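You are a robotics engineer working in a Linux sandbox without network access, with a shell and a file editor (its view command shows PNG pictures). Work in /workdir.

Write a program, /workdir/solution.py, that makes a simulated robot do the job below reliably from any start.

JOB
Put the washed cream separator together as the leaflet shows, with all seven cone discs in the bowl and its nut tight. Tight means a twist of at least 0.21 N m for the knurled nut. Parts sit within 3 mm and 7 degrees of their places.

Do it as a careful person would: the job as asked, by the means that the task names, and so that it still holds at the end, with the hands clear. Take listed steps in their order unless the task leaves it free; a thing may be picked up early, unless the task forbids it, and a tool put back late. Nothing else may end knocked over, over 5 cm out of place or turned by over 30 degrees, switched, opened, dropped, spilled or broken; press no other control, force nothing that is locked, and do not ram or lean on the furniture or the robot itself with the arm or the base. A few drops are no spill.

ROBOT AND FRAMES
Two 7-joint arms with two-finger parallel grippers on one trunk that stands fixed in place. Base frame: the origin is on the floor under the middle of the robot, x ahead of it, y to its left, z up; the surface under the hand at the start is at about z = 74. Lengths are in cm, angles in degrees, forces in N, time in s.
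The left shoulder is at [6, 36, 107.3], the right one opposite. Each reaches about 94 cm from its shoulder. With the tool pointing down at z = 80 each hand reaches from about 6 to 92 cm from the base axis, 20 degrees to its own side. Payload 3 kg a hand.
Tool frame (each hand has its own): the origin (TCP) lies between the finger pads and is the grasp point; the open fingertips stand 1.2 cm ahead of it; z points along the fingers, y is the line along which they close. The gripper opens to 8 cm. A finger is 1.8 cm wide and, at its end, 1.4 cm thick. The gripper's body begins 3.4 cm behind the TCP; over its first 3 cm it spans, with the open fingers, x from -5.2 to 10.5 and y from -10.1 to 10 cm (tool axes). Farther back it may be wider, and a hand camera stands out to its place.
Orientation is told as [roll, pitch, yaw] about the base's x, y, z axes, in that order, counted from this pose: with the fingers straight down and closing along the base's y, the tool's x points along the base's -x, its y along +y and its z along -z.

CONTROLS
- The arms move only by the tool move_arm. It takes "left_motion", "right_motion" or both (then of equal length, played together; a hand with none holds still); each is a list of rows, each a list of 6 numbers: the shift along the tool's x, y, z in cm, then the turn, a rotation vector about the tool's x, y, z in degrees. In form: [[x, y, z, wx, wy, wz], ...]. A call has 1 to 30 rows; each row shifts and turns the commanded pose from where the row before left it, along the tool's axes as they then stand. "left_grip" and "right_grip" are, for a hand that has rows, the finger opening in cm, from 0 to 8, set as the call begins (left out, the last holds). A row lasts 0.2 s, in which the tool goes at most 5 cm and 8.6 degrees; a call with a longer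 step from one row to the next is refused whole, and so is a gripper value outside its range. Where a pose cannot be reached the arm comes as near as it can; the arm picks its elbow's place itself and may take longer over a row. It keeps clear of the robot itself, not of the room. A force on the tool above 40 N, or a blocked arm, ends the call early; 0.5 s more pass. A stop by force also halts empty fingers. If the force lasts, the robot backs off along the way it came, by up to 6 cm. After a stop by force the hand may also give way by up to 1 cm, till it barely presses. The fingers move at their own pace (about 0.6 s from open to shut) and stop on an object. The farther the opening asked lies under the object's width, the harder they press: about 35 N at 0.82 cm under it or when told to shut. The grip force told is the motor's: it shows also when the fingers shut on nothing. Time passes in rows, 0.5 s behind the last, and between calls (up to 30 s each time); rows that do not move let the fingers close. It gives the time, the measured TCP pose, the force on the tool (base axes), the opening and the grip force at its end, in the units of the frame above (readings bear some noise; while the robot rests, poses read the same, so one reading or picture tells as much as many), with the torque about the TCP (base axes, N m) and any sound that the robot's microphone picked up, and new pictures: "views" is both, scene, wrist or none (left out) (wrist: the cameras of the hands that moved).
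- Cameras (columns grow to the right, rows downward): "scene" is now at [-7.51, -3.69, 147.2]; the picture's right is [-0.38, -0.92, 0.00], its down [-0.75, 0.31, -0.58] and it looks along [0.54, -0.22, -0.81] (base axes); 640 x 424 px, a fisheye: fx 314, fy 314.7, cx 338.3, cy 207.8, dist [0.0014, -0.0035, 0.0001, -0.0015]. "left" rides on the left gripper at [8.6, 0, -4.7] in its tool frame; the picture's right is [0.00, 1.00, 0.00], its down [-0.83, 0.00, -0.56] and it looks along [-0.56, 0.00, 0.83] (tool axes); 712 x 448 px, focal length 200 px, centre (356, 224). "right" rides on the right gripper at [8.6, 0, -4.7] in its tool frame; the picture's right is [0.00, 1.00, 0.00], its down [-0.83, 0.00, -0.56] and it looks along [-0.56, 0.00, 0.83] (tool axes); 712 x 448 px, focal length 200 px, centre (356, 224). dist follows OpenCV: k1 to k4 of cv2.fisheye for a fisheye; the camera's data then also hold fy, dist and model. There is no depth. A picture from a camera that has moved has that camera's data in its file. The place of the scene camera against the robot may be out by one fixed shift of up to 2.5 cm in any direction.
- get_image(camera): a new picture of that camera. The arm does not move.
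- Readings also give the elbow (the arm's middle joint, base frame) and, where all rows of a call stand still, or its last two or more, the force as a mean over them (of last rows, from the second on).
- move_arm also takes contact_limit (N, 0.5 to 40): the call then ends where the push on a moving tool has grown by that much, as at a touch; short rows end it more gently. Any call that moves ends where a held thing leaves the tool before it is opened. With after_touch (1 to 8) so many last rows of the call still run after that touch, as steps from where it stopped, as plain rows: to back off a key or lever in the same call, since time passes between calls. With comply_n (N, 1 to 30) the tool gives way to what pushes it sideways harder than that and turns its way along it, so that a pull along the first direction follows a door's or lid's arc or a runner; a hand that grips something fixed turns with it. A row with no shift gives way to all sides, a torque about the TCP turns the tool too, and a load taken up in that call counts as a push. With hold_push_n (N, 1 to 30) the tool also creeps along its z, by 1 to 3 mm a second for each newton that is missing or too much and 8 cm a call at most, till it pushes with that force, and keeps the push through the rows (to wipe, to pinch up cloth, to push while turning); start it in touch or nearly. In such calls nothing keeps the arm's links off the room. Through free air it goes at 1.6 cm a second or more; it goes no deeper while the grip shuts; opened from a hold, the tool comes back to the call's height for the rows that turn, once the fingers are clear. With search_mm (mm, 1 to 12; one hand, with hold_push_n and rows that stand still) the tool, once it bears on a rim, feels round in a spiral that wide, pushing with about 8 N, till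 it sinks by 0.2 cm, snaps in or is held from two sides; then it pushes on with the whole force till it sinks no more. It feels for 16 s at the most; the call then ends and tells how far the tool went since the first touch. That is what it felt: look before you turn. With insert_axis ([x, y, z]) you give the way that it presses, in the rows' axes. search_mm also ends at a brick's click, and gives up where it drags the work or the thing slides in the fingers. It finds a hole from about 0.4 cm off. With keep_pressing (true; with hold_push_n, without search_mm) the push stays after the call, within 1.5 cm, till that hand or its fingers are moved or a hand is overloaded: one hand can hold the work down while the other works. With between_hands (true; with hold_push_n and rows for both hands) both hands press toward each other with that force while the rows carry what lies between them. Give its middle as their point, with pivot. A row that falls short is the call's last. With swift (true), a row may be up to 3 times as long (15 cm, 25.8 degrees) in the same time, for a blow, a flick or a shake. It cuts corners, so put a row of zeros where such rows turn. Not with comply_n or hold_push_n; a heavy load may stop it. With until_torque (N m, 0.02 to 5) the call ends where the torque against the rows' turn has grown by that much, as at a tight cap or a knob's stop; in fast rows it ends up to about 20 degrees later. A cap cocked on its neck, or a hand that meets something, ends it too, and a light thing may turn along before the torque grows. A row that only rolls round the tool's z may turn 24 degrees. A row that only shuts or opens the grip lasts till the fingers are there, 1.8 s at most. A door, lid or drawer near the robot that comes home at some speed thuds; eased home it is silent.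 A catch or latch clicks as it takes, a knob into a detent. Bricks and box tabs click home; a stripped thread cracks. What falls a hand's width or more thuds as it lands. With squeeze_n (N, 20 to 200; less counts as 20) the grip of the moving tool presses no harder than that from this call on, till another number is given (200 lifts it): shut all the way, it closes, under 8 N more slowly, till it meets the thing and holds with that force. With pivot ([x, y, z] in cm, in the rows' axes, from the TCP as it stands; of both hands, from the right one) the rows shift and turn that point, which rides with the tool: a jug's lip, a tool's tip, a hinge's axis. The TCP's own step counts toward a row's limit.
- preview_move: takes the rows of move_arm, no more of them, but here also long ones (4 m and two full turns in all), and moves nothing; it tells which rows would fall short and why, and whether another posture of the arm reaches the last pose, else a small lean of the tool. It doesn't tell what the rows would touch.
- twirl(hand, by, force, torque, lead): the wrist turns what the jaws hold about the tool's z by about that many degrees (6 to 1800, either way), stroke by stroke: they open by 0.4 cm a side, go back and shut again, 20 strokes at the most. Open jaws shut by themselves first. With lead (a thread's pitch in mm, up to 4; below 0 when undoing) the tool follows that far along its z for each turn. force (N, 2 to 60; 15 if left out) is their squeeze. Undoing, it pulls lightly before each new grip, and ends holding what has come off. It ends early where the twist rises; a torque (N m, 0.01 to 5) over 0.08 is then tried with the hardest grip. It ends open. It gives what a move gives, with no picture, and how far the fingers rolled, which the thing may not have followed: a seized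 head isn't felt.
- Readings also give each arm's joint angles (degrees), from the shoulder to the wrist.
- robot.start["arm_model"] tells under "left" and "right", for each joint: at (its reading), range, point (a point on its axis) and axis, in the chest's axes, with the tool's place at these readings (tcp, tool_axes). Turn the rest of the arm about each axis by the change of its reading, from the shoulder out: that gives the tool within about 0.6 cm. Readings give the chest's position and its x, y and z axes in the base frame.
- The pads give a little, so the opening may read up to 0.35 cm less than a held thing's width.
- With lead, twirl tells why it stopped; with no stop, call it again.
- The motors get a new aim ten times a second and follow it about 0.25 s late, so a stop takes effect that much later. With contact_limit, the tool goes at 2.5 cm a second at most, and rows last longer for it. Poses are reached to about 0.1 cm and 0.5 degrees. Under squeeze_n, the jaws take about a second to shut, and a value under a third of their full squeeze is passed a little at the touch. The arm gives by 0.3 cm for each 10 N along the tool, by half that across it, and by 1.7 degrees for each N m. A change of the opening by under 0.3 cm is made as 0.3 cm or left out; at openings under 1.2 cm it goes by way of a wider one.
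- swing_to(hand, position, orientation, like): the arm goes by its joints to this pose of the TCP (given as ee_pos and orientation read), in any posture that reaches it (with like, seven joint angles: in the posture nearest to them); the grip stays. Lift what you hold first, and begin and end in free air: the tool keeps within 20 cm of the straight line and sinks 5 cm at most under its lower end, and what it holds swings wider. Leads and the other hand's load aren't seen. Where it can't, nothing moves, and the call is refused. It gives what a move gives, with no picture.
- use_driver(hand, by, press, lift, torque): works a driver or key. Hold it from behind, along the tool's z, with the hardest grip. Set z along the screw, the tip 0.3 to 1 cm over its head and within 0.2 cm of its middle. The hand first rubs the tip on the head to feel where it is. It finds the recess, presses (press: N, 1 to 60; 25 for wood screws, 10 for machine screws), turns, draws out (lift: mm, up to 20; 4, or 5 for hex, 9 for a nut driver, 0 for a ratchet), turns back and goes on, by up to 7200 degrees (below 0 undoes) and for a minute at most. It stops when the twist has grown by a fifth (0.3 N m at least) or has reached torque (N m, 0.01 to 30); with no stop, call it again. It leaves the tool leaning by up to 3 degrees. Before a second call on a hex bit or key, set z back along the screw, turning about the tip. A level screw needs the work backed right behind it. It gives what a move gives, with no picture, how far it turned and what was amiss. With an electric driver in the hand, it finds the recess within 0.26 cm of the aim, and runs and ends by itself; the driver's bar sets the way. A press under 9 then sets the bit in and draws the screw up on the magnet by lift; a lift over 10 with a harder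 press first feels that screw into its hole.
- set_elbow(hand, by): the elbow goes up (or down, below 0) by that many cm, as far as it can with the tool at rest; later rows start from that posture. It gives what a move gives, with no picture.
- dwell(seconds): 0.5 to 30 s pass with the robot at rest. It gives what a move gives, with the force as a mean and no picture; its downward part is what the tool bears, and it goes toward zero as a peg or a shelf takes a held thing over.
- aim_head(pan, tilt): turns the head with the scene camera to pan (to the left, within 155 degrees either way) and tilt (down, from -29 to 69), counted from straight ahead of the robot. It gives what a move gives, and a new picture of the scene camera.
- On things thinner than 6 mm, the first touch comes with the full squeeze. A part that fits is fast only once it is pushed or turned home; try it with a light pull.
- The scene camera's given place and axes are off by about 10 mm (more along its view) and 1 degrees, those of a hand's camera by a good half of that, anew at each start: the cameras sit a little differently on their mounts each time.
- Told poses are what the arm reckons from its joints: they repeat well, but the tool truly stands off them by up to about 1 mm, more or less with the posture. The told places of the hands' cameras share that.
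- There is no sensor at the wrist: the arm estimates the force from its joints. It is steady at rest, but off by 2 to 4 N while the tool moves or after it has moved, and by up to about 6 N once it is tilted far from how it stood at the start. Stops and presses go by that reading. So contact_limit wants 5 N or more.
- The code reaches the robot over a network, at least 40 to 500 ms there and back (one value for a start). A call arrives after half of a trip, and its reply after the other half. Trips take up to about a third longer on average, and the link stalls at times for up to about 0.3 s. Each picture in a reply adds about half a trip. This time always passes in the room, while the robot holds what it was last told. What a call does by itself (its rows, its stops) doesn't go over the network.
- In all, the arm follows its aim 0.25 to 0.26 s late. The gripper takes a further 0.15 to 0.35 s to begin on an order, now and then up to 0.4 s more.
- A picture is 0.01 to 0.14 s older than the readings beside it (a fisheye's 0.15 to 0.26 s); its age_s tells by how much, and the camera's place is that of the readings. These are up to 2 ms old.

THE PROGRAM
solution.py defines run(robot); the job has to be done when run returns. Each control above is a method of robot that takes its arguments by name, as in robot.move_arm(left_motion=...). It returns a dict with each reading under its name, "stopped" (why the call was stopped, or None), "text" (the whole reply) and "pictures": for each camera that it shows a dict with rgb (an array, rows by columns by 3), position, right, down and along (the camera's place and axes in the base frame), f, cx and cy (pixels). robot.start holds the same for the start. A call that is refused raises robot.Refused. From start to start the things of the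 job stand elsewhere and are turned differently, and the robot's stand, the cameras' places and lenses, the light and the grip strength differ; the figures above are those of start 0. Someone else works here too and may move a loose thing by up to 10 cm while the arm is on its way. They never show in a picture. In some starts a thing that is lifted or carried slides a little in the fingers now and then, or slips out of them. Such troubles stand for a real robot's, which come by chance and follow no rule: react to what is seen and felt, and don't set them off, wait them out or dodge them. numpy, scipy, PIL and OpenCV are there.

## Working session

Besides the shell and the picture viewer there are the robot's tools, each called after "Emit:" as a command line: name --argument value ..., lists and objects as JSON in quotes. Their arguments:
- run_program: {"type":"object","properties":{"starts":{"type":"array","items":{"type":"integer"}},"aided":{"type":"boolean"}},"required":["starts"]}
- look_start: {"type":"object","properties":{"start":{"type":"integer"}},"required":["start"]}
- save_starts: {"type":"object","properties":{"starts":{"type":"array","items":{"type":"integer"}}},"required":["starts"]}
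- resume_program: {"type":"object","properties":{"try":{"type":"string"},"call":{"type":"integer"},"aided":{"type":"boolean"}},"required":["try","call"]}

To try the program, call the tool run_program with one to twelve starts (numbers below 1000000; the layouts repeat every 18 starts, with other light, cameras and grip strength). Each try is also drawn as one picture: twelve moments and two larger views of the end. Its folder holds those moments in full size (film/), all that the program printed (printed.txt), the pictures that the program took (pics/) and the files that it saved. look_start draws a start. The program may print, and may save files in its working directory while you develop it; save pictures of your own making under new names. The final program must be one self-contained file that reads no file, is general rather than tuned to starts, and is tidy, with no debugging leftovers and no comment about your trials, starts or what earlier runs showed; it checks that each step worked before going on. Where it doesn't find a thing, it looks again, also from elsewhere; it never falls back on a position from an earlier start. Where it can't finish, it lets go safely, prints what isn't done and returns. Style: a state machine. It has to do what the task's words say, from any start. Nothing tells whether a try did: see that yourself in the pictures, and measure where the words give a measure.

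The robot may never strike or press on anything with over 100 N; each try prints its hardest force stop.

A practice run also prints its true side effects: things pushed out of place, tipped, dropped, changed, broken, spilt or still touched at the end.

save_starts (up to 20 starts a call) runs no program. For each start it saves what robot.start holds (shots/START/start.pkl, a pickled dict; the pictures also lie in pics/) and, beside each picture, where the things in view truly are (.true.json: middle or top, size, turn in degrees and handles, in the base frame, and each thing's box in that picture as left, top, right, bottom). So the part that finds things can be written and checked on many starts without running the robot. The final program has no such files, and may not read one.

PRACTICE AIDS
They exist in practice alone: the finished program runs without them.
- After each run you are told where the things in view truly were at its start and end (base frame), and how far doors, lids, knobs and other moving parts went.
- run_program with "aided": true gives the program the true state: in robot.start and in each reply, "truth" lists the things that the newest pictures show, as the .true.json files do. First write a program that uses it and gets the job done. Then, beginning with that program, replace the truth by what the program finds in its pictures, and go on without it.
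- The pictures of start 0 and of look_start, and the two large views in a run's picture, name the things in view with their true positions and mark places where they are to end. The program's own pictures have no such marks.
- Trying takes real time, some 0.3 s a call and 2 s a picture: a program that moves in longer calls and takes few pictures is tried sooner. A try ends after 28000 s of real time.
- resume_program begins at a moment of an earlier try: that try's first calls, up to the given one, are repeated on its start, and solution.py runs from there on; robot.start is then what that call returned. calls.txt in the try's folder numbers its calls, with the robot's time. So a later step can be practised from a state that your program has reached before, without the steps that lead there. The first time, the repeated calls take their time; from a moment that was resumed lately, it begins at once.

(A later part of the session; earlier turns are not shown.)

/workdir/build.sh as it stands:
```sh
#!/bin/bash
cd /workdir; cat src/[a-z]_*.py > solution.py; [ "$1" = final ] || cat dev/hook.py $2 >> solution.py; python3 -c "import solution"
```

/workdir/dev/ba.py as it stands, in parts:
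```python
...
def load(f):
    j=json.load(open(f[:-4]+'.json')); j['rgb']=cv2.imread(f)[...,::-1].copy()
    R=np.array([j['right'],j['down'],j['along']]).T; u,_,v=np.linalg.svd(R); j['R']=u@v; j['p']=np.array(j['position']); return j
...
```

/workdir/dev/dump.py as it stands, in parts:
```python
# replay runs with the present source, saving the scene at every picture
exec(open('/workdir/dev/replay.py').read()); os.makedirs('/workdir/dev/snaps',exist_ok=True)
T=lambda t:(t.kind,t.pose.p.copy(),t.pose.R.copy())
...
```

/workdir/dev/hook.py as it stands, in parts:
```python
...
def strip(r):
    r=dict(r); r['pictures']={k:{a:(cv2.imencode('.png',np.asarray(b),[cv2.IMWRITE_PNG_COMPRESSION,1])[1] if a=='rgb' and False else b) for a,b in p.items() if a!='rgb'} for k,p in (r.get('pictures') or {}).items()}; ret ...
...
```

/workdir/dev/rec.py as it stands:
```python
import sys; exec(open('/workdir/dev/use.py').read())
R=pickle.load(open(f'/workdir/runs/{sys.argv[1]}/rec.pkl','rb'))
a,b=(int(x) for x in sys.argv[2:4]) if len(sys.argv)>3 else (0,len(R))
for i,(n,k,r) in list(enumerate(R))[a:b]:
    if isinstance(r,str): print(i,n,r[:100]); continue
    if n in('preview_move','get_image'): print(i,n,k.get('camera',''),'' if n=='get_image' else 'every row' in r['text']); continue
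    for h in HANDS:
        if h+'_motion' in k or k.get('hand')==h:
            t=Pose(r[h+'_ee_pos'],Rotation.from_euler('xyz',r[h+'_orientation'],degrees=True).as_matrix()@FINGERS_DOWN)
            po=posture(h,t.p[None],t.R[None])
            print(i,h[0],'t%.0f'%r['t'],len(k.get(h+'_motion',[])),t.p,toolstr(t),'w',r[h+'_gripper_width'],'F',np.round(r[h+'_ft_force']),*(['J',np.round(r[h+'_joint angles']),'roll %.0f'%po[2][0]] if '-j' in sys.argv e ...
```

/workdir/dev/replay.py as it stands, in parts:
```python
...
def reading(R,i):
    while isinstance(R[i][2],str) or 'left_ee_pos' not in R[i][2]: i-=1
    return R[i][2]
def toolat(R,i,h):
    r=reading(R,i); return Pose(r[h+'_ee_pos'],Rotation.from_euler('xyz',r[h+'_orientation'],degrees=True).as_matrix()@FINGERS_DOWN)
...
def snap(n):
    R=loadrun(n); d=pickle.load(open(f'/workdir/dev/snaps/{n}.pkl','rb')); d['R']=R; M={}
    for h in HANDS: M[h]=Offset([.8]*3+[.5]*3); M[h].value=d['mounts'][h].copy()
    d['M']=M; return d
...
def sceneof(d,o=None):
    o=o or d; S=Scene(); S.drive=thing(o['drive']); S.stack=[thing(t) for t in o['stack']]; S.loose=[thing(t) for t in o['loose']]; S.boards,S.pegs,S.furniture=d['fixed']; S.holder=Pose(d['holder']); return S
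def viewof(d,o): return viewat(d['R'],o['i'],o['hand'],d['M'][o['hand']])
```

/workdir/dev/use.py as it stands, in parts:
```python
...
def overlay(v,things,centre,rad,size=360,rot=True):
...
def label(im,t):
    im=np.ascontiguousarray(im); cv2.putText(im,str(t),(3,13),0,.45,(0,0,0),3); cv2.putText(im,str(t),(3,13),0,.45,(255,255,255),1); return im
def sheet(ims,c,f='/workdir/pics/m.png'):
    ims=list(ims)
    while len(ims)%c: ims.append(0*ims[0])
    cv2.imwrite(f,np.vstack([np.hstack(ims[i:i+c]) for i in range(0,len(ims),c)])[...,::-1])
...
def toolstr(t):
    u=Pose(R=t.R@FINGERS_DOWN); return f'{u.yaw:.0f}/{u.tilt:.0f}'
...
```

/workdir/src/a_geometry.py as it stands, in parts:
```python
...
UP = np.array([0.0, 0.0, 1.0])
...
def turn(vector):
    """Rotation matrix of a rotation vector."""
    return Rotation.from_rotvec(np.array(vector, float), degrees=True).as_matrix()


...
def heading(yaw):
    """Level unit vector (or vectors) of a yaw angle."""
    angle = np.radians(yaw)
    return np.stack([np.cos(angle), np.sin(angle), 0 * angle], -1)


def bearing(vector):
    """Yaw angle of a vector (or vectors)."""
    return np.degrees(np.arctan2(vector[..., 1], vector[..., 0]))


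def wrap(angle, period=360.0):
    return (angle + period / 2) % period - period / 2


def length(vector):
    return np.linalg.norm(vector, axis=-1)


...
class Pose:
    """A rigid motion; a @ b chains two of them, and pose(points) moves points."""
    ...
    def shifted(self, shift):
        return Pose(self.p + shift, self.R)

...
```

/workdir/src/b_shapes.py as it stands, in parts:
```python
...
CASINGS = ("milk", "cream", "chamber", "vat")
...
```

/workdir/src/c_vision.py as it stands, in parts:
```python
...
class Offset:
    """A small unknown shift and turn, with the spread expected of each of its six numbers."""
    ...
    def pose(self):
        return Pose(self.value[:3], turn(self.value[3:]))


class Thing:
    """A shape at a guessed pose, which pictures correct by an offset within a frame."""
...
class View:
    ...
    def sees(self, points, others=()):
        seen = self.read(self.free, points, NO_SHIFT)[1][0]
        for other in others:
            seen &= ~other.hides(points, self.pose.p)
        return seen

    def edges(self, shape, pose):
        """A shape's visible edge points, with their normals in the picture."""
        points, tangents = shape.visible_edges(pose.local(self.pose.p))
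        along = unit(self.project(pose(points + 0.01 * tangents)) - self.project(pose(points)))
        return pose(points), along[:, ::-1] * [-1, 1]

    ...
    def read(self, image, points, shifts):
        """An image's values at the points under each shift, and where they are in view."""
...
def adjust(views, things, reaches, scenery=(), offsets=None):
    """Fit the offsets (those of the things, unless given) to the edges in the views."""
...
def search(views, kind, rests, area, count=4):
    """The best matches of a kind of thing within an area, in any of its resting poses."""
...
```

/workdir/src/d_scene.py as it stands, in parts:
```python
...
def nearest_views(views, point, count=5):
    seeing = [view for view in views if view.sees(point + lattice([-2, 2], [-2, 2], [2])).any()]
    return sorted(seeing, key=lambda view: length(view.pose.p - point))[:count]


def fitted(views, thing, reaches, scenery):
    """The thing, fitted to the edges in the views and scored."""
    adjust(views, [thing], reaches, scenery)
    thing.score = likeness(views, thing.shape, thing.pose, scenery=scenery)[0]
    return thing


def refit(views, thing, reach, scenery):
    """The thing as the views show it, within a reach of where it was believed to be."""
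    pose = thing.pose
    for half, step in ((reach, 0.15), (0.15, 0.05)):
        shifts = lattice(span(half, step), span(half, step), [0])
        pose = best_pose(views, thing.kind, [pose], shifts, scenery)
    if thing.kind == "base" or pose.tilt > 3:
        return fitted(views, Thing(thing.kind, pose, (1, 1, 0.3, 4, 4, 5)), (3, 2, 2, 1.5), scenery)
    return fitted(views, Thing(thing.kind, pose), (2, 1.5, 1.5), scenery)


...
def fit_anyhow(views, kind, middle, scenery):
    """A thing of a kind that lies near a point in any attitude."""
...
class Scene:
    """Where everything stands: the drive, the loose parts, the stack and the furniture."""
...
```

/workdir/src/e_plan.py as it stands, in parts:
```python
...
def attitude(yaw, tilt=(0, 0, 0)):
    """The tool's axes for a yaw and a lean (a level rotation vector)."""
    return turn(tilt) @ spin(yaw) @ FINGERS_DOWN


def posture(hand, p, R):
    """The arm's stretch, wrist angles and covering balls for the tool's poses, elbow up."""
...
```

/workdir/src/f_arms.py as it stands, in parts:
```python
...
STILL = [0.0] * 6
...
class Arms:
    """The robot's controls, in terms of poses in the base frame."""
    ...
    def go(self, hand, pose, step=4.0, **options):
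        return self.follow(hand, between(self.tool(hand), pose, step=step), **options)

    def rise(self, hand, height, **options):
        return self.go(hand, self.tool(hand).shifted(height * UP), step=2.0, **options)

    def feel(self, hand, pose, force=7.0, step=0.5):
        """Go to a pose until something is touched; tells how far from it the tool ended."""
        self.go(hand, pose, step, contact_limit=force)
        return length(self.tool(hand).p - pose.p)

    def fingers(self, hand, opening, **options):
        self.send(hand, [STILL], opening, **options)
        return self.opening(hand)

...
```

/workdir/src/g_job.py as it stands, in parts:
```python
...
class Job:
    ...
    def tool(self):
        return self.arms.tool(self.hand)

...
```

```bash
cd /workdir && export OMP_NUM_THREADS=1 && cat > /tmp/vat.py <<'E'
exec(open('/workdir/dev/replay.py').read())
TR={83:(.1,0),84:(.13,.15),85:(-.35,-.1),87:(.04,0),88:(0,-.1),89:(.04,-.1),90:(.1,-.1),91:(0,0)}; ims=[]
for n,tr in TR.items():
    d=snap(f'030_start{n}'); R=d['R']; O=[o for o in d['views'] if (o['part'][0]=='stopper' and o['part'][1][2]>85) or (o['part'][0]=='vat' and not o['holding'] and o['part'][1][2]>85)]
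    last=[o for o in O if o['holding']][-1]; mv=toolat(R,last['i']+1,last['hand']).p-last['tool'][0]
    print(n,'true end',tr,'move',mv[:2],'before',np.array(tr)-mv[:2],'believed',(last['stack'][-1][1]-last['drive'][1])[:2])
    for o in O:
        S=sceneof(d,o); v=viewof(d,o)
        if S.stack[-1].kind!='vat': continue
        C=[Thing(t.kind,t.pose,(.15,.15,.01,.1,.1,3)) for t in S.stack if t.kind in CASINGS]
        v.drift=Offset([.06,.06,.03,.05,.05,.05]); P,_=v.edges(S.drive.shape,S.drive.pose); k=v.sees(P,C).sum()
        adjust([v],[S.drive]+C,(4,3,2,1.5,1.5),[],[v.drift]+[c.offset for c in C])
        print('   ',o['i'],o['hand'],'H' if o['holding'] else ' ',k,*[(c.pose.p-S.drive.pose.p)[:2] for c in C],'drift',v.pose.R@v.drift.value[:3])
        if o is O[-1] or o is last: ims.append(label(overlay(v,[S.drive]+C,S.drive.pose(14*UP),14,300),f"{n} {o['i']}"))
sheet(ims[:10],5)
E
python3 /tmp/vat.py
```

```text
83 true end (0.1, 0) move [0.01 0.  ] before [0.09 0.  ] believed [-0.06  0.04]
    320 right   95 [ 0.06 -0.03] [0.15 0.09] [ 0.09 -0.  ] [-0.01  0.06] drift [ 0.03 -0.03 -0.01]
    329 left H 60 [ 0.07 -0.11] [0.13 0.08] [ 0.07 -0.01] [-0.06 -0.01] drift [-0.03  0.02  0.  ]
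    332 left H 62 [ 0.15 -0.14] [0.12 0.07] [ 0.07 -0.01] [-0.07  0.02] drift [-0.01  0.04 -0.01]
    335 left H 62 [ 0.02 -0.07] [0.11 0.05] [ 0.07 -0.01] [-0.04  0.01] drift [-0.02  0.03  0.  ]
    337 left H 65 [ 0.02 -0.02] [0.12 0.03] [ 0.07 -0.01] [-0.03 -0.02] drift [-0.01  0.03 -0.01]
    341 left   50 [ 0.11 -0.14] [0.11 0.05] [ 0.07 -0.01] [ 0.08 -0.02] drift [-0.01  0.04 -0.  ]
84 true end (0.13, 0.15) move [-0.09  0.01] before [0.22 0.14] believed [0.13 0.14]
    300 right   96 [ 0.22 -0.02] [0.2  0.07] [0.2  0.05] [0.14 0.1 ] drift [ 0.06 -0.05  0.01]
    309 left H 53 [ 0.23 -0.12] [0.23 0.02] [0.19 0.03] [0.12 0.13] drift [-0.01 -0.03  0.  ]
    312 left H 61 [ 0.12 -0.02] [ 0.21 -0.01] [0.19 0.03] [0.12 0.12] drift [-0.02 -0.02  0.  ]
    315 left H 67 [ 0.11 -0.  ] [0.13 0.08] [0.19 0.03] [0.12 0.18] drift [-0.01 -0.03  0.01]
    317 left H 67 [ 0.1  -0.02] [ 0.14 -0.  ] [0.19 0.03] [0.12 0.15] drift [-0.01 -0.05  0.01]
    321 left   53 [ 0.3  -0.15] [ 0.23 -0.01] [0.19 0.03] [0.12 0.18] drift [-0.02 -0.02 -0.02]
85 true end (-0.35, -0.1) move [-0.24 -0.12] before [-0.11  0.02] believed [-0.   -0.07]
    323 right   95 [-0.01 -0.04] [ 0.07 -0.05] [ 0.12 -0.09] [-0.02  0.  ] drift [-0.  0. -0.]
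    326 right   85 [ 0.04 -0.1 ] [ 0.09 -0.1 ] [ 0.1  -0.13] [ 0.01 -0.03] drift [-0.01 -0.05  0.  ]
    334 right H 64 [ 0.16 -0.05] [ 0.06 -0.16] [ 0.1  -0.13] [-0.01 -0.  ] drift [-0.02 -0.01 -0.  ]
    337 right H 67 [ 0.04 -0.03] [ 0.08 -0.17] [ 0.1  -0.13] [-0.01  0.  ] drift [-0.03 -0.01  0.01]
    340 right H 69 [-0.01 -0.05] [ 0.15 -0.12] [ 0.1  -0.13] [-0.04 -0.04] drift [-0.06 -0.01 -0.02]
    342 right H 70 [ 0.03 -0.08] [ 0.12 -0.12] [ 0.1  -0.13] [-0.05  0.  ] drift [-0.04 -0.   -0.  ]
    346 right   65 [-0.12 -0.2 ] [ 0.08 -0.18] [ 0.1  -0.13] [-0.1  -0.04] drift [-0.01  0.01  0.  ]
    349 right   82 [ 0.02 -0.14] [ 0.12 -0.25] [ 0.1  -0.13] [-0.26 -0.09] drift [ 0.02 -0.03  0.02]
87 true end (0.04, 0) move [-0.02  0.  ] before [0.06 0.  ] believed [0.03 0.02]
    302 right   93 [ 0.11 -0.03] [0.13 0.01] [0.1  0.09] [0.06 0.03] drift [ 0.02 -0.01 -0.02]
    310 right H 65 [ 0.17 -0.05] [0.2  0.01] [0.09 0.04] [0.04 0.03] drift [ 0.02 -0.   -0.01]
    313 right H 67 [ 0.09 -0.06] [0.18 0.03] [0.09 0.04] [0.04 0.02] drift [-0.   -0.   -0.03]
    316 right H 71 [ 0.07 -0.08] [0.12 0.01] [0.09 0.04] [0.01 0.03] drift [ 0.01  0.   -0.01]
    318 right H 73 [ 0.06 -0.06] [0.11 0.  ] [0.09 0.04] [0.02 0.04] drift [ 0.02 -0.01 -0.  ]
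    322 right   67 [ 0.07 -0.05] [0.17 0.04] [0.09 0.04] [0.06 0.02] drift [0.03 0.   0.01]
88 true end (0, -0.1) move [ 0.01 -0.01] before [-0.01 -0.09] believed [-0.02 -0.05]
    313 right   87 [-0.04  0.02] [0.01 0.04] [ 0.04 -0.06] [ 0.   -0.07] drift [ 0.    0.06 -0.04]
    316 right   80 [-0.04 -0.07] [0.02 0.07] [ 0.05 -0.01] [ 0.02 -0.12] drift [-0.01  0.   -0.02]
    325 left H 70 [-0.04 -0.02] [0.04 0.09] [ 0.05 -0.01] [-0.01 -0.08] drift [ 0.03 -0.02 -0.  ]
    328 left H 81 [-0.07 -0.02] [0.   0.09] [ 0.05 -0.01] [-0.02 -0.09] drift [ 0.03 -0.01 -0.01]
    331 left H 88 [-0.07 -0.02] [-0.    0.11] [ 0.05 -0.01] [-0.03 -0.08] drift [ 0.02 -0.02 -0.01]
    333 left H 90 [-0.05 -0.01] [0.02 0.08] [ 0.04 -0.02] [-0.01 -0.09] drift [ 0.02 -0.01 -0.  ]
    337 left   75 [-0.06 -0.03] [0.01 0.1 ] [ 0.05 -0.01] [ 0.01 -0.06] drift [ 0.02 -0.   -0.01]
89 true end (0.04, -0.1) move [0.   0.01] before [ 0.04 -0.11] believed [ 0.07 -0.03]
    335 right   97 [-0.02  0.05] [-0.08  0.06] [-0.04  0.05] [ 0.07 -0.02] drift [ 0.04  0.02 -0.01]
    338 right   88 [ 0.05 -0.04] [-0.09  0.11] [-0.06  0.04] [ 0.1  -0.07] drift [ 0.06 -0.    0.02]
    347 left H 57 [ 0.31 -0.21] [-0.01  0.05] [-0.03  0.01] [ 0.07 -0.04] drift [-0.02  0.01 -0.  ]
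    350 left H 63 [-0.03 -0.18] [-0.08  0.15] [-0.03  0.01] [ 0.08 -0.02] drift [-0.02  0.01 -0.  ]
    353 left H 68 [-0.02 -0.02] [-0.08  0.1 ] [-0.03  0.01] [ 0.07 -0.05] drift [-0.03 -0.    0.01]
    355 left H 72 [-0.01 -0.02] [-0.09  0.1 ] [-0.03  0.01] [ 0.06 -0.07] drift [-0.02 -0.01  0.01]
    359 left   60 [ 0.03 -0.16] [-0.01  0.05] [-0.03  0.01] [ 0.07 -0.06] drift [-0.01 -0.01 -0.  ]
90 true end (0.1, -0.1) move [-0.07  0.08] before [ 0.17 -0.18] believed [ 0.05 -0.08]
    344 right   92 [ 0.06 -0.01] [ 0.21 -0.04] [0.12 0.  ] [ 0.06 -0.08] drift [-0.01  0.03 -0.07]
    353 left H 75 [ 0.06 -0.05] [0.21 0.02] [ 0.17 -0.01] [ 0.06 -0.06] drift [ 0.02 -0.04  0.01]
    356 left H 85 [ 0.06 -0.07] [0.18 0.  ] [0.12 0.02] [ 0.05 -0.08] drift [ 0.04 -0.05  0.01]
    359 left H 88 [ 0.06 -0.06] [0.19 0.  ] [0.13 0.02] [ 0.04 -0.06] drift [ 0.03 -0.06  0.01]
    361 left H 91 [ 0.06 -0.08] [ 0.2  -0.01] [0.13 0.01] [ 0.08 -0.08] drift [ 0.01 -0.06 -0.  ]
    365 left   79 [ 0.08 -0.05] [0.19 0.03] [ 0.17 -0.01] [ 0.08 -0.04] drift [ 0.03 -0.05  0.  ]
91 true end (0, 0) move [0. 0.] before [0. 0.] believed [0.   0.01]
    291 right   83 [0.06 0.03] [0.03 0.14] [0.08 0.07] [ 0.09 -0.06] drift [ 0.02 -0.   -0.01]
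    300 left H 40 [ 0.13 -0.02] [0.   0.16] [0.04 0.12] [0.05 0.01] drift [-0.04  0.02 -0.09]
    303 left H 46 [ 0.13 -0.01] [0.01 0.16] [0.04 0.12] [0.05 0.03] drift [-0.05  0.05 -0.11]
    306 left H 50 [ 0.22 -0.11] [0.01 0.16] [0.04 0.12] [-0.03  0.04] drift [-0.05  0.03 -0.1 ]
    308 left H 52 [0.04 0.03] [0.01 0.16] [0.04 0.12] [-0.07  0.05] drift [-0.05  0.04 -0.12]
    312 left   46 [ 0.14 -0.01] [0.01 0.16] [0.04 0.12] [0.02 0.05] drift [-0.03  0.01 -0.09]
```

View /workdir/pics/m.png

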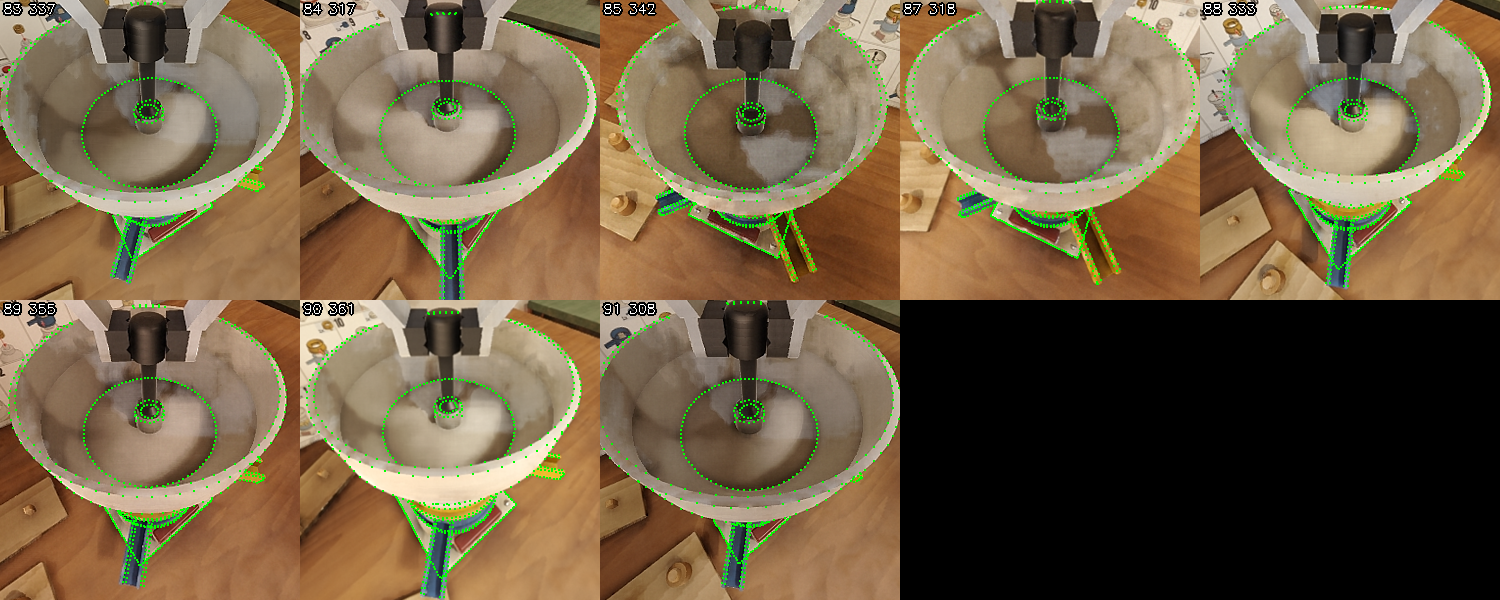

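```bash
cd /workdir && export OMP_NUM_THREADS=1 && awk '/judge -> choose/{f=1} f' runs/030_start82/log.txt | cut -c1-170 | head -14; grep anyhow runs/030_start82/log.txt; cat > /tmp/pv.py <<'E'
exec(open('/workdir/dev/replay.py').read()); import re
good=[];bad=[]
for f in sorted(glob.glob('/workdir/runs/0[23]*/rec.pkl')):
    R=pickle.load(open(f,'rb'))
    if 'arm_model' in R[0][2]: am=R[0][2]['arm_model']
    for i,(n,k,r) in enumerate(R):
        if n!='preview_move' or isinstance(r,str): continue
        h='left' if 'left_motion' in k else 'right'; t=toolat(R,i-1,h); P=[]
        for row in k[h+'_motion']: t=t@Pose(row[:3],turn(row[3:])); P.append(t)
        p=np.array([x.p for x in P]); Rr=np.array([x.R for x in P]); po=posture(h,p,Rr)
        if 'every row' in r['text']: good.append(po.stretch.min())
        else:
            m=re.search(r'\(row (\d+): ([^;(]*)',r['text']); j=int(m[1])-1
            bad.append((m[2].strip(),f[14:-8],h,j+1,len(P),P[j].p.round(),toolstr(P[j]),*[round(x[j]) for x in po[:4]],round(po.stretch[max(0,j-1)])))
print([j['range'] for j in am['right']['joints']] if 'joints' in am['right'] else am['right'].keys())
print(np.sort(good)[:30])
import collections; print(collections.Counter(b[0] for b in bad))
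for b in [b for b in bad if '4' in b[0] or '2' in b[0]][::2][:30]: print(*b)
E
python3 /tmp/pv.py
```

```text
  !! judge -> choose #309 w 7.98
  #308 anyhow chamber 3 at [ 31.55 -40.83  75.74] -> [ 31.45 -40.69  74.64] tilt 167 score 0.72 
dict_keys(['at', 'range', 'point', 'axis', 'slides', 'tcp', 'tool_axes'])
[16.77 16.86 16.89 16.92 16.96 17.04 17.05 17.08 17.1  17.1  17.1  17.11 17.13 17.15 17.17 17.18 17.2  17.25 17.29 17.3  17.3  17.31 17.32 17.34 17.37 17.38 17.38 17.41 17.42 17.43]
Counter({'the arm would meet the other arm': 287, 'joint 2, 4 at its end': 200, 'joint 1 at its end': 162, "the arm would meet the robot's body": 48, 'joint 4 at its end': 23, 'joint 5, 6 at its end': 18, 'joint 3, 6 at its end': 16, 'joint 1, 6 at its end': 5, 'joint 3 at its end': 3, 'joint 5, 7 at its end': 2, 'joint 6, 7 at its end': 2, 'joint 1, 7 at its end': 1, 'joint 1, 5 at its end': 1})
joint 2, 4 at its end 022_start1 left 7 11 [31. 40. 89.] 24/0 17 33 0 16 17
joint 2, 4 at its end 022_start1 left 8 13 [31. 40. 89.] 17/0 17 33 0 8 17
joint 2, 4 at its end 022_start1 left 5 11 [30. 28. 91.] 14/0 17 37 0 33 17
joint 2, 4 at its end 022_start10 left 17 23 [30. 33. 90.] 18/0 16 37 0 25 17
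joint 2, 4 at its end 022_start10 left 14 20 [30. 34. 91.] -10/0 16 38 0 -5 17
joint 2, 4 at its end 022_start10 left 15 21 [30. 33. 91.] 3/0 16 38 0 9 17
joint 2, 4 at its end 022_start10 left 7 10 [30. 38. 90.] -63/0 15 37 0 -67 17
joint 2, 4 at its end 022_start10 left 6 8 [29. 41. 89.] -85/0 15 34 0 -96 17
joint 2, 4 at its end 022_start10 left 8 11 [27. 31. 98.] 55/0 17 64 0 68 18
joint 2, 4 at its end 022_start10 left 4 7 [24. 38. 99.] 2/0 16 76 0 -4 20
joint 2, 4 at its end 022_start10 left 4 7 [25. 41. 99.] -21/0 17 72 0 -35 20
joint 2, 4 at its end 022_start10 left 9 13 [28. 45. 93.] 60/0 17 46 0 38 18
joint 2, 4 at its end 022_start10 left 12 15 [29. 44. 94.] 82/0 17 49 0 64 17
joint 2, 4 at its end 022_start10 left 6 9 [27. 46. 93.] 37/0 16 46 0 12 18
joint 2, 4 at its end 022_start10 left 7 11 [28. 45. 94.] 45/0 17 49 0 23 18
joint 2, 4 at its end 022_start10 left 4 8 [27. 45. 97.] -9/6 15 54 1 -33 19
joint 2, 4 at its end 022_start10 left 5 10 [28. 46. 97.] -26/6 16 54 1 -50 19
joint 2, 4 at its end 022_start10 left 12 23 [ 29.  46. 100.] -74/11 17 54 2 -96 18
joint 2, 4 at its end 022_start10 left 15 23 [30. 47. 95.] -105/7 16 43 1 -128 17
joint 2, 4 at its end 022_start10 left 18 23 [30. 30. 89.] 31/0 16 31 0 45 17
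joint 2, 4 at its end 022_start10 left 18 23 [29. 28. 92.] 31/0 16 42 0 50 17
joint 4 at its end 022_start10 left 9 14 [31. 30. 89.] -43/0 17 31 0 -31 18
joint 2, 4 at its end 022_start10 left 6 8 [29. 36. 89.] -81/0 14 33 0 -81 17
joint 4 at its end 022_start10 left 7 10 [30. 33. 89.] -58/0 15 32 0 -52 17
joint 2, 4 at its end 022_start10 left 14 20 [23. 31. 93.] 46/16 17 68 4 58 18
joint 4 at its end 022_start10 left 7 12 [20. 37. 92.] -0/23 16 73 1 -1 19
joint 2, 4 at its end 022_start10 left 10 16 [21. 39. 92.] -21/21 16 71 4 -28 18
joint 2, 4 at its end 022_start10 left 14 20 [23. 42. 93.] -46/16 17 67 5 -59 18
joint 2, 4 at its end 022_start10 left 20 23 [26. 44. 95.] -85/3 16 61 1 -106 17
joint 2, 4 at its end 022_start10 left 6 13 [30. 43. 89.] 40/0 17 32 0 24 17
```

```bash
cd /workdir && export OMP_NUM_THREADS=1 && python3 dev/rec.py 030_start82 264 309 | grep -v "preview.*False" | cut -c1-150; cat > /tmp/c82.py <<'E'
exec(open('/workdir/dev/replay.py').read())
d=snap('030_start82'); O=[o for o in d['views'] if o['i']>267]; print([(o['i'],o['hand']) for o in O])
V=[viewof(d,o) for o in O]; S=sceneof(d,O[-1]); m=np.array([31.55,-40.83,75.74]); C=nearest_views(V,m,3)
t=fit_anyhow(C,'chamber',m,S.things); u=fitted(C,Thing('chamber',Pose([31.6,-40.8,74.]),(1,1,1,9,9,9)),(3,2,1.5),S.things)
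print(t.middle,t.pose.tilt,t.score,u.middle,u.pose.tilt,u.score,[v.pose.p for v in C])
sheet([overlay(v,x,m,8,260) for x in ([],[t],[u]) for v in C],3)
E
python3 /tmp/c82.py
```

```text
264 r t710 1 [ 34.63 -50.39  77.17] 1/16 w 0.33 F [1. 2. 0.] {'squeeze_n': 200, 'right_grip': 0.0} 
265 r t713 24 [ 39.69 -39.6   94.09] 9/16 w 0.0 F [ 1.  1. -1.]  d pose is now the measured one
266 get_image right 
267 r t716 1 [ 39.68 -39.61  94.11] 9/16 w 1.29 F [ 1.  1. -1.] {'right_grip': 1.3} 
268 r t717 4 [ 39.73 -39.63 100.12] 9/15 w 1.29 F [ 1.  2. -2.] {'right_grip': 1.3} 
269 preview_move  True
270 r t722 12 [ 32.85 -29.19  96.1 ] -43/0 w 7.98 F [-0.  1. -0.] {'right_grip': 8.0} 
271 get_image right 
272 preview_move  True
273 r t725 9 [ 30.79 -35.09  95.97] 2/0 w 7.98 F [-0.  1. -0.] {'right_grip': 8.0} 
274 get_image right 
275 preview_move  True
276 r t729 13 [ 37.08 -42.94  96.09] 77/0 w 7.98 F [ 1.  2. -2.] {'right_grip': 8.0} 
277 get_image right 
286 preview_move  True
287 r t736 6 [ 29.62 -45.37  90.86] 65/0 w 7.98 F [0. 3. 1.] {'right_grip': 8.0} 
288 get_image right 
289 preview_move  True
290 r t740 13 [ 35.1  -44.02  90.84] 140/0 w 7.98 F [ 0.  1. -0.] {'right_grip': 8.0} 
291 get_image right 
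292 r t746 21 [ 31.9  -45.97 107.88] -0/0 w 7.98 F [ 0.  3. -1.]  
[(271, 'right'), (274, 'right'), (277, 'right'), (288, 'right'), (291, 'right')]
[ 31.45 -40.69  74.64] 166.90428141985018 0.7229763911634723 [ 31.5  -40.83  75.81] 0.1710201777854296 0.7156133642417128 [array([ 41.52, -50.31,  95.99]), array([ 25.23, -53.27,  96.04]), array([ 21.73, -34.98, 101.09])]
```

View /workdir/pics/m.png

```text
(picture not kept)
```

```bash
cd /workdir && export OMP_NUM_THREADS=1 && ls dev dev/finds | tr '\n' ' '; sed -n 340,349p runs/030_start86/calls.txt | cut -c1-120; cat > /tmp/mk.py <<'E'
import pickle
R=pickle.load(open('/workdir/runs/030_start86/rec.pkl','rb'))
open('/workdir/dev/x_float.py','w').write('\nCALLS='+repr([R[i][1] for i in range(344,348)])+'''
def show(robot,tag,r):
    p=robot.get_image(camera='left')
    print(tag,r['left_ee_pos'],r['left_gripper_width'],r['left_gripper_force'],r['left_ft_force'],r.get('heard'),[(t['name'][-7:],t['centre'],t['yaw'],t['tilt']) for t in p['truth'] if t['name'] in('float','float chamber','cream spout')])
def run(robot):
    show(robot,343,robot.dwell(seconds=.5))
    for i,k in enumerate(CALLS): show(robot,344+i,robot.move_arm(**k))
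''')
E
python3 /tmp/mk.py; ./build.sh dev dev/x_float.py; grep -c . runs/030_start86/calls.txt
```

```text
dev: arm_data.py ba.py cal_truth.py crop.py drops.py dump.py ed.py finds fit0.py fits grab.py grab2.py hook.py lib0.py mont.py mounts.pkl odd.py old rec.py replay.py rerun.py s1.pkl scene0.pkl scene1.pkl scene10.pkl scene11.pkl scene12.pkl scene13.pkl scene14.pkl scene15.pkl scene16.pkl scene17.pkl scene2.pkl scene3.pkl scene4.pkl scene5.pkl scene6.pkl scene7.pkl scene8.pkl scene9.pkl snaps stop t1.py t2.py t3.py t4.py t_fall.py t_plan.py t_scene.py t_search.py t_stop.py tour.py tour_bowl.py tw.py unused.py use.py vis0.py x_drop.py x_fall.py x_flat.py x_hit.py x_nut.py x_stop.py  dev/finds: 022_start0.pkl 022_start1.pkl 022_start10.pkl 022_start12.pkl 022_start15.pkl 022_start17.pkl 340 794.5 s get_image
341 795.9 s move_arm
342 797.6 s move_arm
343 797.8 s get_image
344 799.4 s move_arm
345 802.0 s move_arm
346 803.2 s move_arm
347 804.8 s move_arm
348 805.0 s get_image
349 805.5 s preview_move
374
```

Emit:
resume_program --try "030_start86" --call 343 --aided true

```text
start 86: the program ran to its end; ended at 807 s after 10 calls; force stops 0; side effects: none; picture: runs/031_start86/film.png
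truly, at the start (base frame, cm): bowl base middle [78.0, 28.1, 78.6], turned -117.0 degrees; rubber ring middle [64.0, 10.7, 76.1], turned -90.0 degrees; cone disc middle [54.6, 19.9, 77.0], turned -96.0 degrees; cone disc middle [53.8, 12.7, 77.0], turned -96.0 degrees; cone disc middle [53.0, 5.6, 77.0], turned -96.0 degrees; cone disc middle [52.2, -1.6, 77.0], turned -96.0 degrees; cone disc middle [47.0, 20.7, 77.0], turned -96.0 degrees; cone disc middle [46.2, 13.6, 77.0], turned -96.0 degrees; cone disc middle [45.5, 6.4, 77.0], turned -96.0 degrees; necked disc middle [44.7, -0.8, 77.4], turned -96.0 degrees; bowl hood middle [72.9, 12.4, 77.0], turned 87.0 degrees; milk spout middle [68.2, -24.5, 76.8], turned 6.0 degrees; cream spout middle [45.8, -24.4, 76.2], turned 2.0 degrees; float chamber middle [42.8, -42.7, 75.7], turned 89.0 degrees; float middle [44.5, -13.8, 74.8], turned 163.0 degrees; milk vat middle [77.8, -44.3, 77.1], turned -80.0 degrees
truly, at the end (base frame, cm): milk spout middle [54.2, -10.3, 82.7], turned 136.0 degrees; cream spout middle [54.2, -13.7, 87.1], turned -135.0 degrees; float chamber middle [56.0, -12.0, 90.3], turned 96.0 degrees; float middle [56.1, -11.9, 90.5], turned 118.0 degrees; milk vat middle [77.8, -44.3, 77.1], turned -80.0 degrees; vat stopper middle [64.0, 17.5, 78.9], turned -90.0 degrees; draining board middle [49.6, 9.6, 76.2], turned -96.0 degrees; small draining board middle [64.1, 9.5, 75.3], turned -90.0 degrees; separator leaflet middle [90.1, -11.0, 87.3], turned -91.0 degrees
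343 [55.96, -11.98, 93.07] 4.87 35.8 [1.1, 1.2, 1.4] None [('m spout', [54.2, -13.7, 87.1], -135.0, 0), ('chamber', [55.9, -12.0, 90.3], 96.0, 0), ('float', [56.1, -12.0, 92.0], 118.0, 1)]
344 [55.89, -11.97, 92.25] 4.87 36.2 [1.4, 1.9, 3.1] None [('m spout', [54.2, -13.7, 87.1], -135.0, 0), ('chamber', [55.9, -12.0, 90.3], 96.0, 0), ('float', [56.0, -12.0, 91.3], 118.0, 0)]
345 [55.98, -11.92, 91.51] 4.87 36.2 [-0.1, 1.8, 3.4] None [('m spout', [54.2, -13.7, 87.1], -135.0, 0), ('chamber', [55.9, -12.0, 90.3], 96.0, 0), ('float', [56.1, -11.9, 90.5], 118.0, 0)]
346 [55.98, -11.92, 91.5] 5.38 0.1 [-0.2, 1.7, 3.0] None [('m spout', [54.2, -13.7, 87.1], -135.0, 0), ('chamber', [56.0, -12.0, 90.3], 96.0, 0), ('float', [56.1, -11.9, 90.5], 118.0, 0)]
347 [55.95, -11.89, 97.57] 5.38 0.0 [0.0, 1.7, 0.8] None [('m spout', [54.2, -13.7, 87.1], -135.0, 0), ('chamber', [56.0, -12.0, 90.3], 96.0, 0), ('float', [56.1, -11.9, 90.5], 118.0, 0)]
```

```bash
cd /workdir && python3 - <<'E'
s=open('dev/x_float.py').read()
s=s[:s.index('def run(')]+'''def run(robot):
    for i,k in enumerate(CALLS[:3]): r=robot.move_arm(**k)
    show(robot,346,r)
    for w in (5.72,6.05): show(robot,w,robot.move_arm(left_motion=[STILL],left_grip=w))
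    for i in range(2): show(robot,'up',robot.move_arm(left_motion=[[x*.2 for x in CALLS[3]['left_motion'][0]]]))
    show(robot,'up',robot.move_arm(left_motion=CALLS[3]['left_motion']))
'''
open('dev/x_float2.py','w').write(s)
E
./build.sh dev dev/x_float2.py
```

```text
(no output)
```

Emit:
resume_program --try "030_start86" --call 343 --aided true

```text
start 86: the program ran to its end; ended at 811 s after 14 calls; force stops 0; side effects: none; picture: runs/032_start86/film.png
truly, at the start (base frame, cm): bowl base middle [78.0, 28.1, 78.6], turned -117.0 degrees; rubber ring middle [64.0, 10.7, 76.1], turned -90.0 degrees; cone disc middle [54.6, 19.9, 77.0], turned -96.0 degrees; cone disc middle [53.8, 12.7, 77.0], turned -96.0 degrees; cone disc middle [53.0, 5.6, 77.0], turned -96.0 degrees; cone disc middle [52.2, -1.6, 77.0], turned -96.0 degrees; cone disc middle [47.0, 20.7, 77.0], turned -96.0 degrees; cone disc middle [46.2, 13.6, 77.0], turned -96.0 degrees; cone disc middle [45.5, 6.4, 77.0], turned -96.0 degrees; necked disc middle [44.7, -0.8, 77.4], turned -96.0 degrees; bowl hood middle [72.9, 12.4, 77.0], turned 87.0 degrees; milk spout middle [68.2, -24.5, 76.8], turned 6.0 degrees; cream spout middle [45.8, -24.4, 76.2], turned 2.0 degrees; float chamber middle [42.8, -42.7, 75.7], turned 89.0 degrees; float middle [44.5, -13.8, 74.8], turned 163.0 degrees; milk vat middle [77.8, -44.3, 77.1], turned -80.0 degrees
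truly, at the end (base frame, cm): milk spout middle [54.2, -10.2, 82.7], turned 134.0 degrees; cream spout middle [54.3, -13.8, 87.1], turned -131.0 degrees; float chamber middle [56.1, -11.9, 90.3], turned 100.0 degrees; float middle [56.5, -12.6, 90.8], turned 125.0 degrees; milk vat middle [77.8, -44.3, 77.1], turned -80.0 degrees; vat stopper middle [64.0, 17.5, 78.9], turned -90.0 degrees; draining board middle [49.6, 9.6, 76.2], turned -96.0 degrees; small draining board middle [64.1, 9.5, 75.3], turned -90.0 degrees; separator leaflet middle [90.1, -11.0, 87.3], turned -91.0 degrees
346 [55.93, -11.88, 91.53] 5.38 0.0 [-0.1, 1.3, 2.4] None [('m spout', [54.3, -13.8, 87.1], -131.0, 0), ('chamber', [56.1, -11.9, 90.3], 100.0, 0), ('float', [56.5, -12.6, 90.8], 125.0, 7)]
5.72 [55.93, -11.88, 91.53] 5.67 0.1 [-0.1, 1.3, 2.4] None [('m spout', [54.3, -13.8, 87.1], -131.0, 0), ('chamber', [56.1, -11.9, 90.3], 100.0, 0), ('float', [56.5, -12.6, 90.8], 125.0, 7)]
6.05 [55.93, -11.88, 91.53] 6.08 0.0 [-0.4, 1.3, 2.7] None [('m spout', [54.3, -13.8, 87.1], -131.0, 0), ('chamber', [56.1, -11.9, 90.3], 100.0, 0), ('float', [56.5, -12.6, 90.8], 125.0, 7)]
up [55.93, -11.88, 91.86] 6.08 0.0 [0.4, 1.2, 1.3] None [('m spout', [54.3, -13.8, 87.1], -131.0, 0), ('chamber', [56.1, -11.9, 90.3], 100.0, 0), ('float', [56.5, -12.6, 90.8], 125.0, 7)]
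up [55.92, -11.88, 92.09] 6.08 0.1 [0.2, 1.1, 1.4] None [('m spout', [54.3, -13.8, 87.1], -131.0, 0), ('chamber', [56.1, -11.9, 90.3], 100.0, 0), ('float', [56.5, -12.6, 90.8], 125.0, 7)]
up [55.97, -11.87, 98.14] 6.08 0.0 [1.0, 1.2, 0.6] None [('m spout', [54.3, -13.8, 87.1], -131.0, 0), ('chamber', [56.1, -11.9, 90.3], 100.0, 0), ('float', [56.5, -12.6, 90.8], 125.0, 7)]
```

```bash
cd /workdir && cat > dev/x_float3.py <<'E'

def run(robot):
    A=Arms(robot,Scene()); h='left'; rng=np.random.default_rng(1)
    def tr():
        T={t['name']:t for t in robot.get_image(camera=h)['truth']}; f,c=T['float'],T['float chamber']
        return np.array(f['centre']),np.array(c['centre']),f['tilt'],c['yaw']
    for n in range(36):
        size=(0,.12,.24)[n%3]; press=n%6<3; a=rng.uniform(0,360)
        f,c,_,y0=tr(); d=(c-f)*[1,1,0]+size*heading(a)
        A.feel(h,A.tool(h).shifted(d+(91.3-f[2])*UP)); aim=A.tool(h)
        A.feel(h,aim.shifted((-1.2 if press else -.65)*UP),6,step=.15); s=bool(A.reading['stopped'])
        f1,c1,t1,y1=tr(); A.fingers(h,5.4); f2,c2,t2,y2=tr()
        print(size,'P' if press else 'D',int(s),(f1-c1).round(1),y1-y0,'->',(f2-c2).round(1),t2,y2-y1)
        A.rise(h,2.5,grip=5.5); yaw=-45
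        if length((f2-c2)[:2])>.35: yaw=wrap(bearing(f2-c2)+45,180)-45
        pick=Pose(f2+.95*UP,attitude(yaw)@turn([0,-8*(yaw==-45),0])); A.go(h,pick.shifted(2.5*UP)); short=A.feel(h,pick); w=A.fingers(h,0)
        if yaw!=-45: print('   regrip',round(short,2),w)
        A.rise(h,2)
E
./build.sh dev dev/x_float3.py
```

```text
(no output)
```

Emit:
resume_program --try "030_start86" --call 343 --aided true

```text
start 86: the program ran to its end; ended at 1237 s after 396 calls; force stops 0; side effects: separator float is still touched; picture: runs/033_start86/film.png
truly, at the start (base frame, cm): bowl base middle [78.0, 28.1, 78.6], turned -117.0 degrees; rubber ring middle [64.0, 10.7, 76.1], turned -90.0 degrees; cone disc middle [54.6, 19.9, 77.0], turned -96.0 degrees; cone disc middle [53.8, 12.7, 77.0], turned -96.0 degrees; cone disc middle [53.0, 5.6, 77.0], turned -96.0 degrees; cone disc middle [52.2, -1.6, 77.0], turned -96.0 degrees; cone disc middle [47.0, 20.7, 77.0], turned -96.0 degrees; cone disc middle [46.2, 13.6, 77.0], turned -96.0 degrees; cone disc middle [45.5, 6.4, 77.0], turned -96.0 degrees; necked disc middle [44.7, -0.8, 77.4], turned -96.0 degrees; bowl hood middle [72.9, 12.4, 77.0], turned 87.0 degrees; milk spout middle [68.2, -24.5, 76.8], turned 6.0 degrees; cream spout middle [45.8, -24.4, 76.2], turned 2.0 degrees; float chamber middle [42.8, -42.7, 75.7], turned 89.0 degrees; float middle [44.5, -13.8, 74.8], turned 163.0 degrees; milk vat middle [77.8, -44.3, 77.1], turned -80.0 degrees
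truly, at the end (base frame, cm): milk spout middle [54.3, -10.2, 82.7], turned 134.0 degrees; cream spout middle [54.2, -13.5, 87.1], turned -142.0 degrees; float chamber middle [56.2, -11.9, 90.3], turned 89.0 degrees; float middle [56.1, -11.5, 94.2], turned 124.0 degrees; milk vat middle [77.8, -44.3, 77.1], turned -80.0 degrees; vat stopper middle [64.0, 17.5, 78.9], turned -90.0 degrees; draining board middle [49.6, 9.6, 76.2], turned -96.0 degrees; small draining board middle [64.1, 9.5, 75.3], turned -90.0 degrees; separator leaflet middle [90.1, -11.0, 87.3], turned -91.0 degrees
0 P 1 [0.  0.2 0.2] 2.0 -> [-0.2  0.1  0.2] 0 -1.0
0.12 P 1 [0.1 0.1 0.2] 0.0 -> [0.  0.  0.2] 0 0.0
0.24 P 1 [ 0.5 -0.3  2.2] -1.0 -> [ 0.5 -0.3  1.9] 90 0.0
   regrip 0.04 1.6
0 D 1 [0.1 0.  1.9] 0.0 -> [ 0.6 -0.3  1.9] 90 0.0
   regrip 0.04 1.6
0.12 D 1 [0.2 0.  1.9] 0.0 -> [-0.2  0.1  1.9] 90 0.0
0.24 D 1 [-0.2  0.2  1.9] 0.0 -> [-0.7  0.7  1.9] 90 0.0
   regrip 0.2 1.6
0 P 1 [-0.1  0.4  1.9] 0.0 -> [-0.5  0.8  1.9] 90 0.0
   regrip 0.12 1.6
0.12 P 1 [-0.2  0.3  1.9] 0.0 -> [0.1 0.1 1.9] 88 0.0
0.24 P 1 [-0.1 -0.1  1.9] 0.0 -> [-0.1 -0.1  1.9] 90 0.0
0 D 1 [-0.2 -0.1  1.9] 0.0 -> [-0.1 -0.1  1.9] 89 0.0
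0.12 D 1 [0.  0.  1.9] 0.0 -> [-0.1  0.   1.9] 90 0.0
0.24 D 1 [-0.2  0.   1.9] 0.0 -> [ 0.  -0.1  1.9] 88 0.0
0 P 1 [ 0.  -0.1  1.9] 0.0 -> [-0.2  0.1  1.9] 90 0.0
0.12 P 1 [-0.1  0.   1.9] 0.0 -> [-0.1  0.   1.9] 90 0.0
0.24 P 1 [-0.1  0.1  1.9] 0.0 -> [0.  0.1 1.9] 90 0.0
0 D 1 [0.  0.1 1.9] 0.0 -> [0.  0.1 1.9] 90 0.0
0.12 D 1 [0.1 0.2 1.9] 0.0 -> [0.1 0.2 1.9] 90 0.0
0.24 D 1 [-0.1  0.2  1.9] 0.0 -> [-0.1  0.2  1.9] 90 0.0
0 P 1 [ 0.1 -0.1  1.9] 0.0 -> [ 0.1 -0.1  1.9] 90 0.0
0.12 P 1 [0.1 0.2 1.9] 0.0 -> [0.1 0.  1.9] 93 0.0
0.24 P 1 [ 0.  -0.1  1.9] 0.0 -> [ 0.  -0.1  1.9] 87 0.0
0 D 1 [0.  0.  1.9] 0.0 -> [0.  0.  1.9] 92 0.0
0.12 D 1 [0.  0.1 1.9] -1.0 -> [-0.1  0.2  1.9] 90 0.0
0.24 D 1 [0.2 0.  1.9] 0.0 -> [0.  0.1 1.9] 93 0.0
0 P 1 [0.  0.1 1.9] 0.0 -> [ 0.2 -0.1  1.9] 90 0.0
0.12 P 1 [ 0.  -0.1  1.9] 0.0 -> [ 0.1 -0.1  1.9] 90 0.0
0.24 P 1 [-0.1  0.   1.9] 0.0 -> [-0.1  0.   1.9] 90 0.0
0 D 1 [0.1 0.1 1.9] 0.0 -> [0.1 0.1 1.9] 90 0.0
0.12 D 1 [0.  0.  1.9] 0.0 -> [0.  0.  1.9] 92 0.0
0.24 D 1 [0.2 0.  1.9] 0.0 -> [0.  0.1 1.9] 93 0.0
0 P 1 [0.1 0.1 1.9] 0.0 -> [0.  0.  1.9] 93 0.0
0.12 P 1 [0.2 0.1 1.9] 0.0 -> [0.1 0.1 1.9] 94 0.0
0.24 P 1 [-0.1 -0.1  1.9] 0.0 -> [0.  0.  1.9] 87 0.0
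0 D 1 [ 0.  -0.1  1.9] 0.0 -> [0.1 0.  1.9] 88 0.0
0.12 D 1 [ 0.  -0.1  1.9] 0.0 -> [0.  0.  1.9] 87 0.0
0.24 D 1 [ 0.2 -0.1  1.9] 0.0 -> [-0.2  0.3  1.9] 90 0.0
   regrip 0.15 1.6
```

```bash
cd /workdir && python3 - <<'E'
exec(open('/workdir/dev/use.py').read())
fs=sorted(glob.glob('runs/033_start86/pics/*left.png'),key=lambda f:int(os.path.basename(f).split('_')[0])); print(len(fs),fs[0])
fs=fs[-108:]
sheet([label(cv2.imread(f)[::-1,::-1,::-1][60:300,236:476].copy(),i) for i,f in enumerate(fs[:10])],5)
E
```

```text
109 runs/033_start86/pics/390_left.png
```

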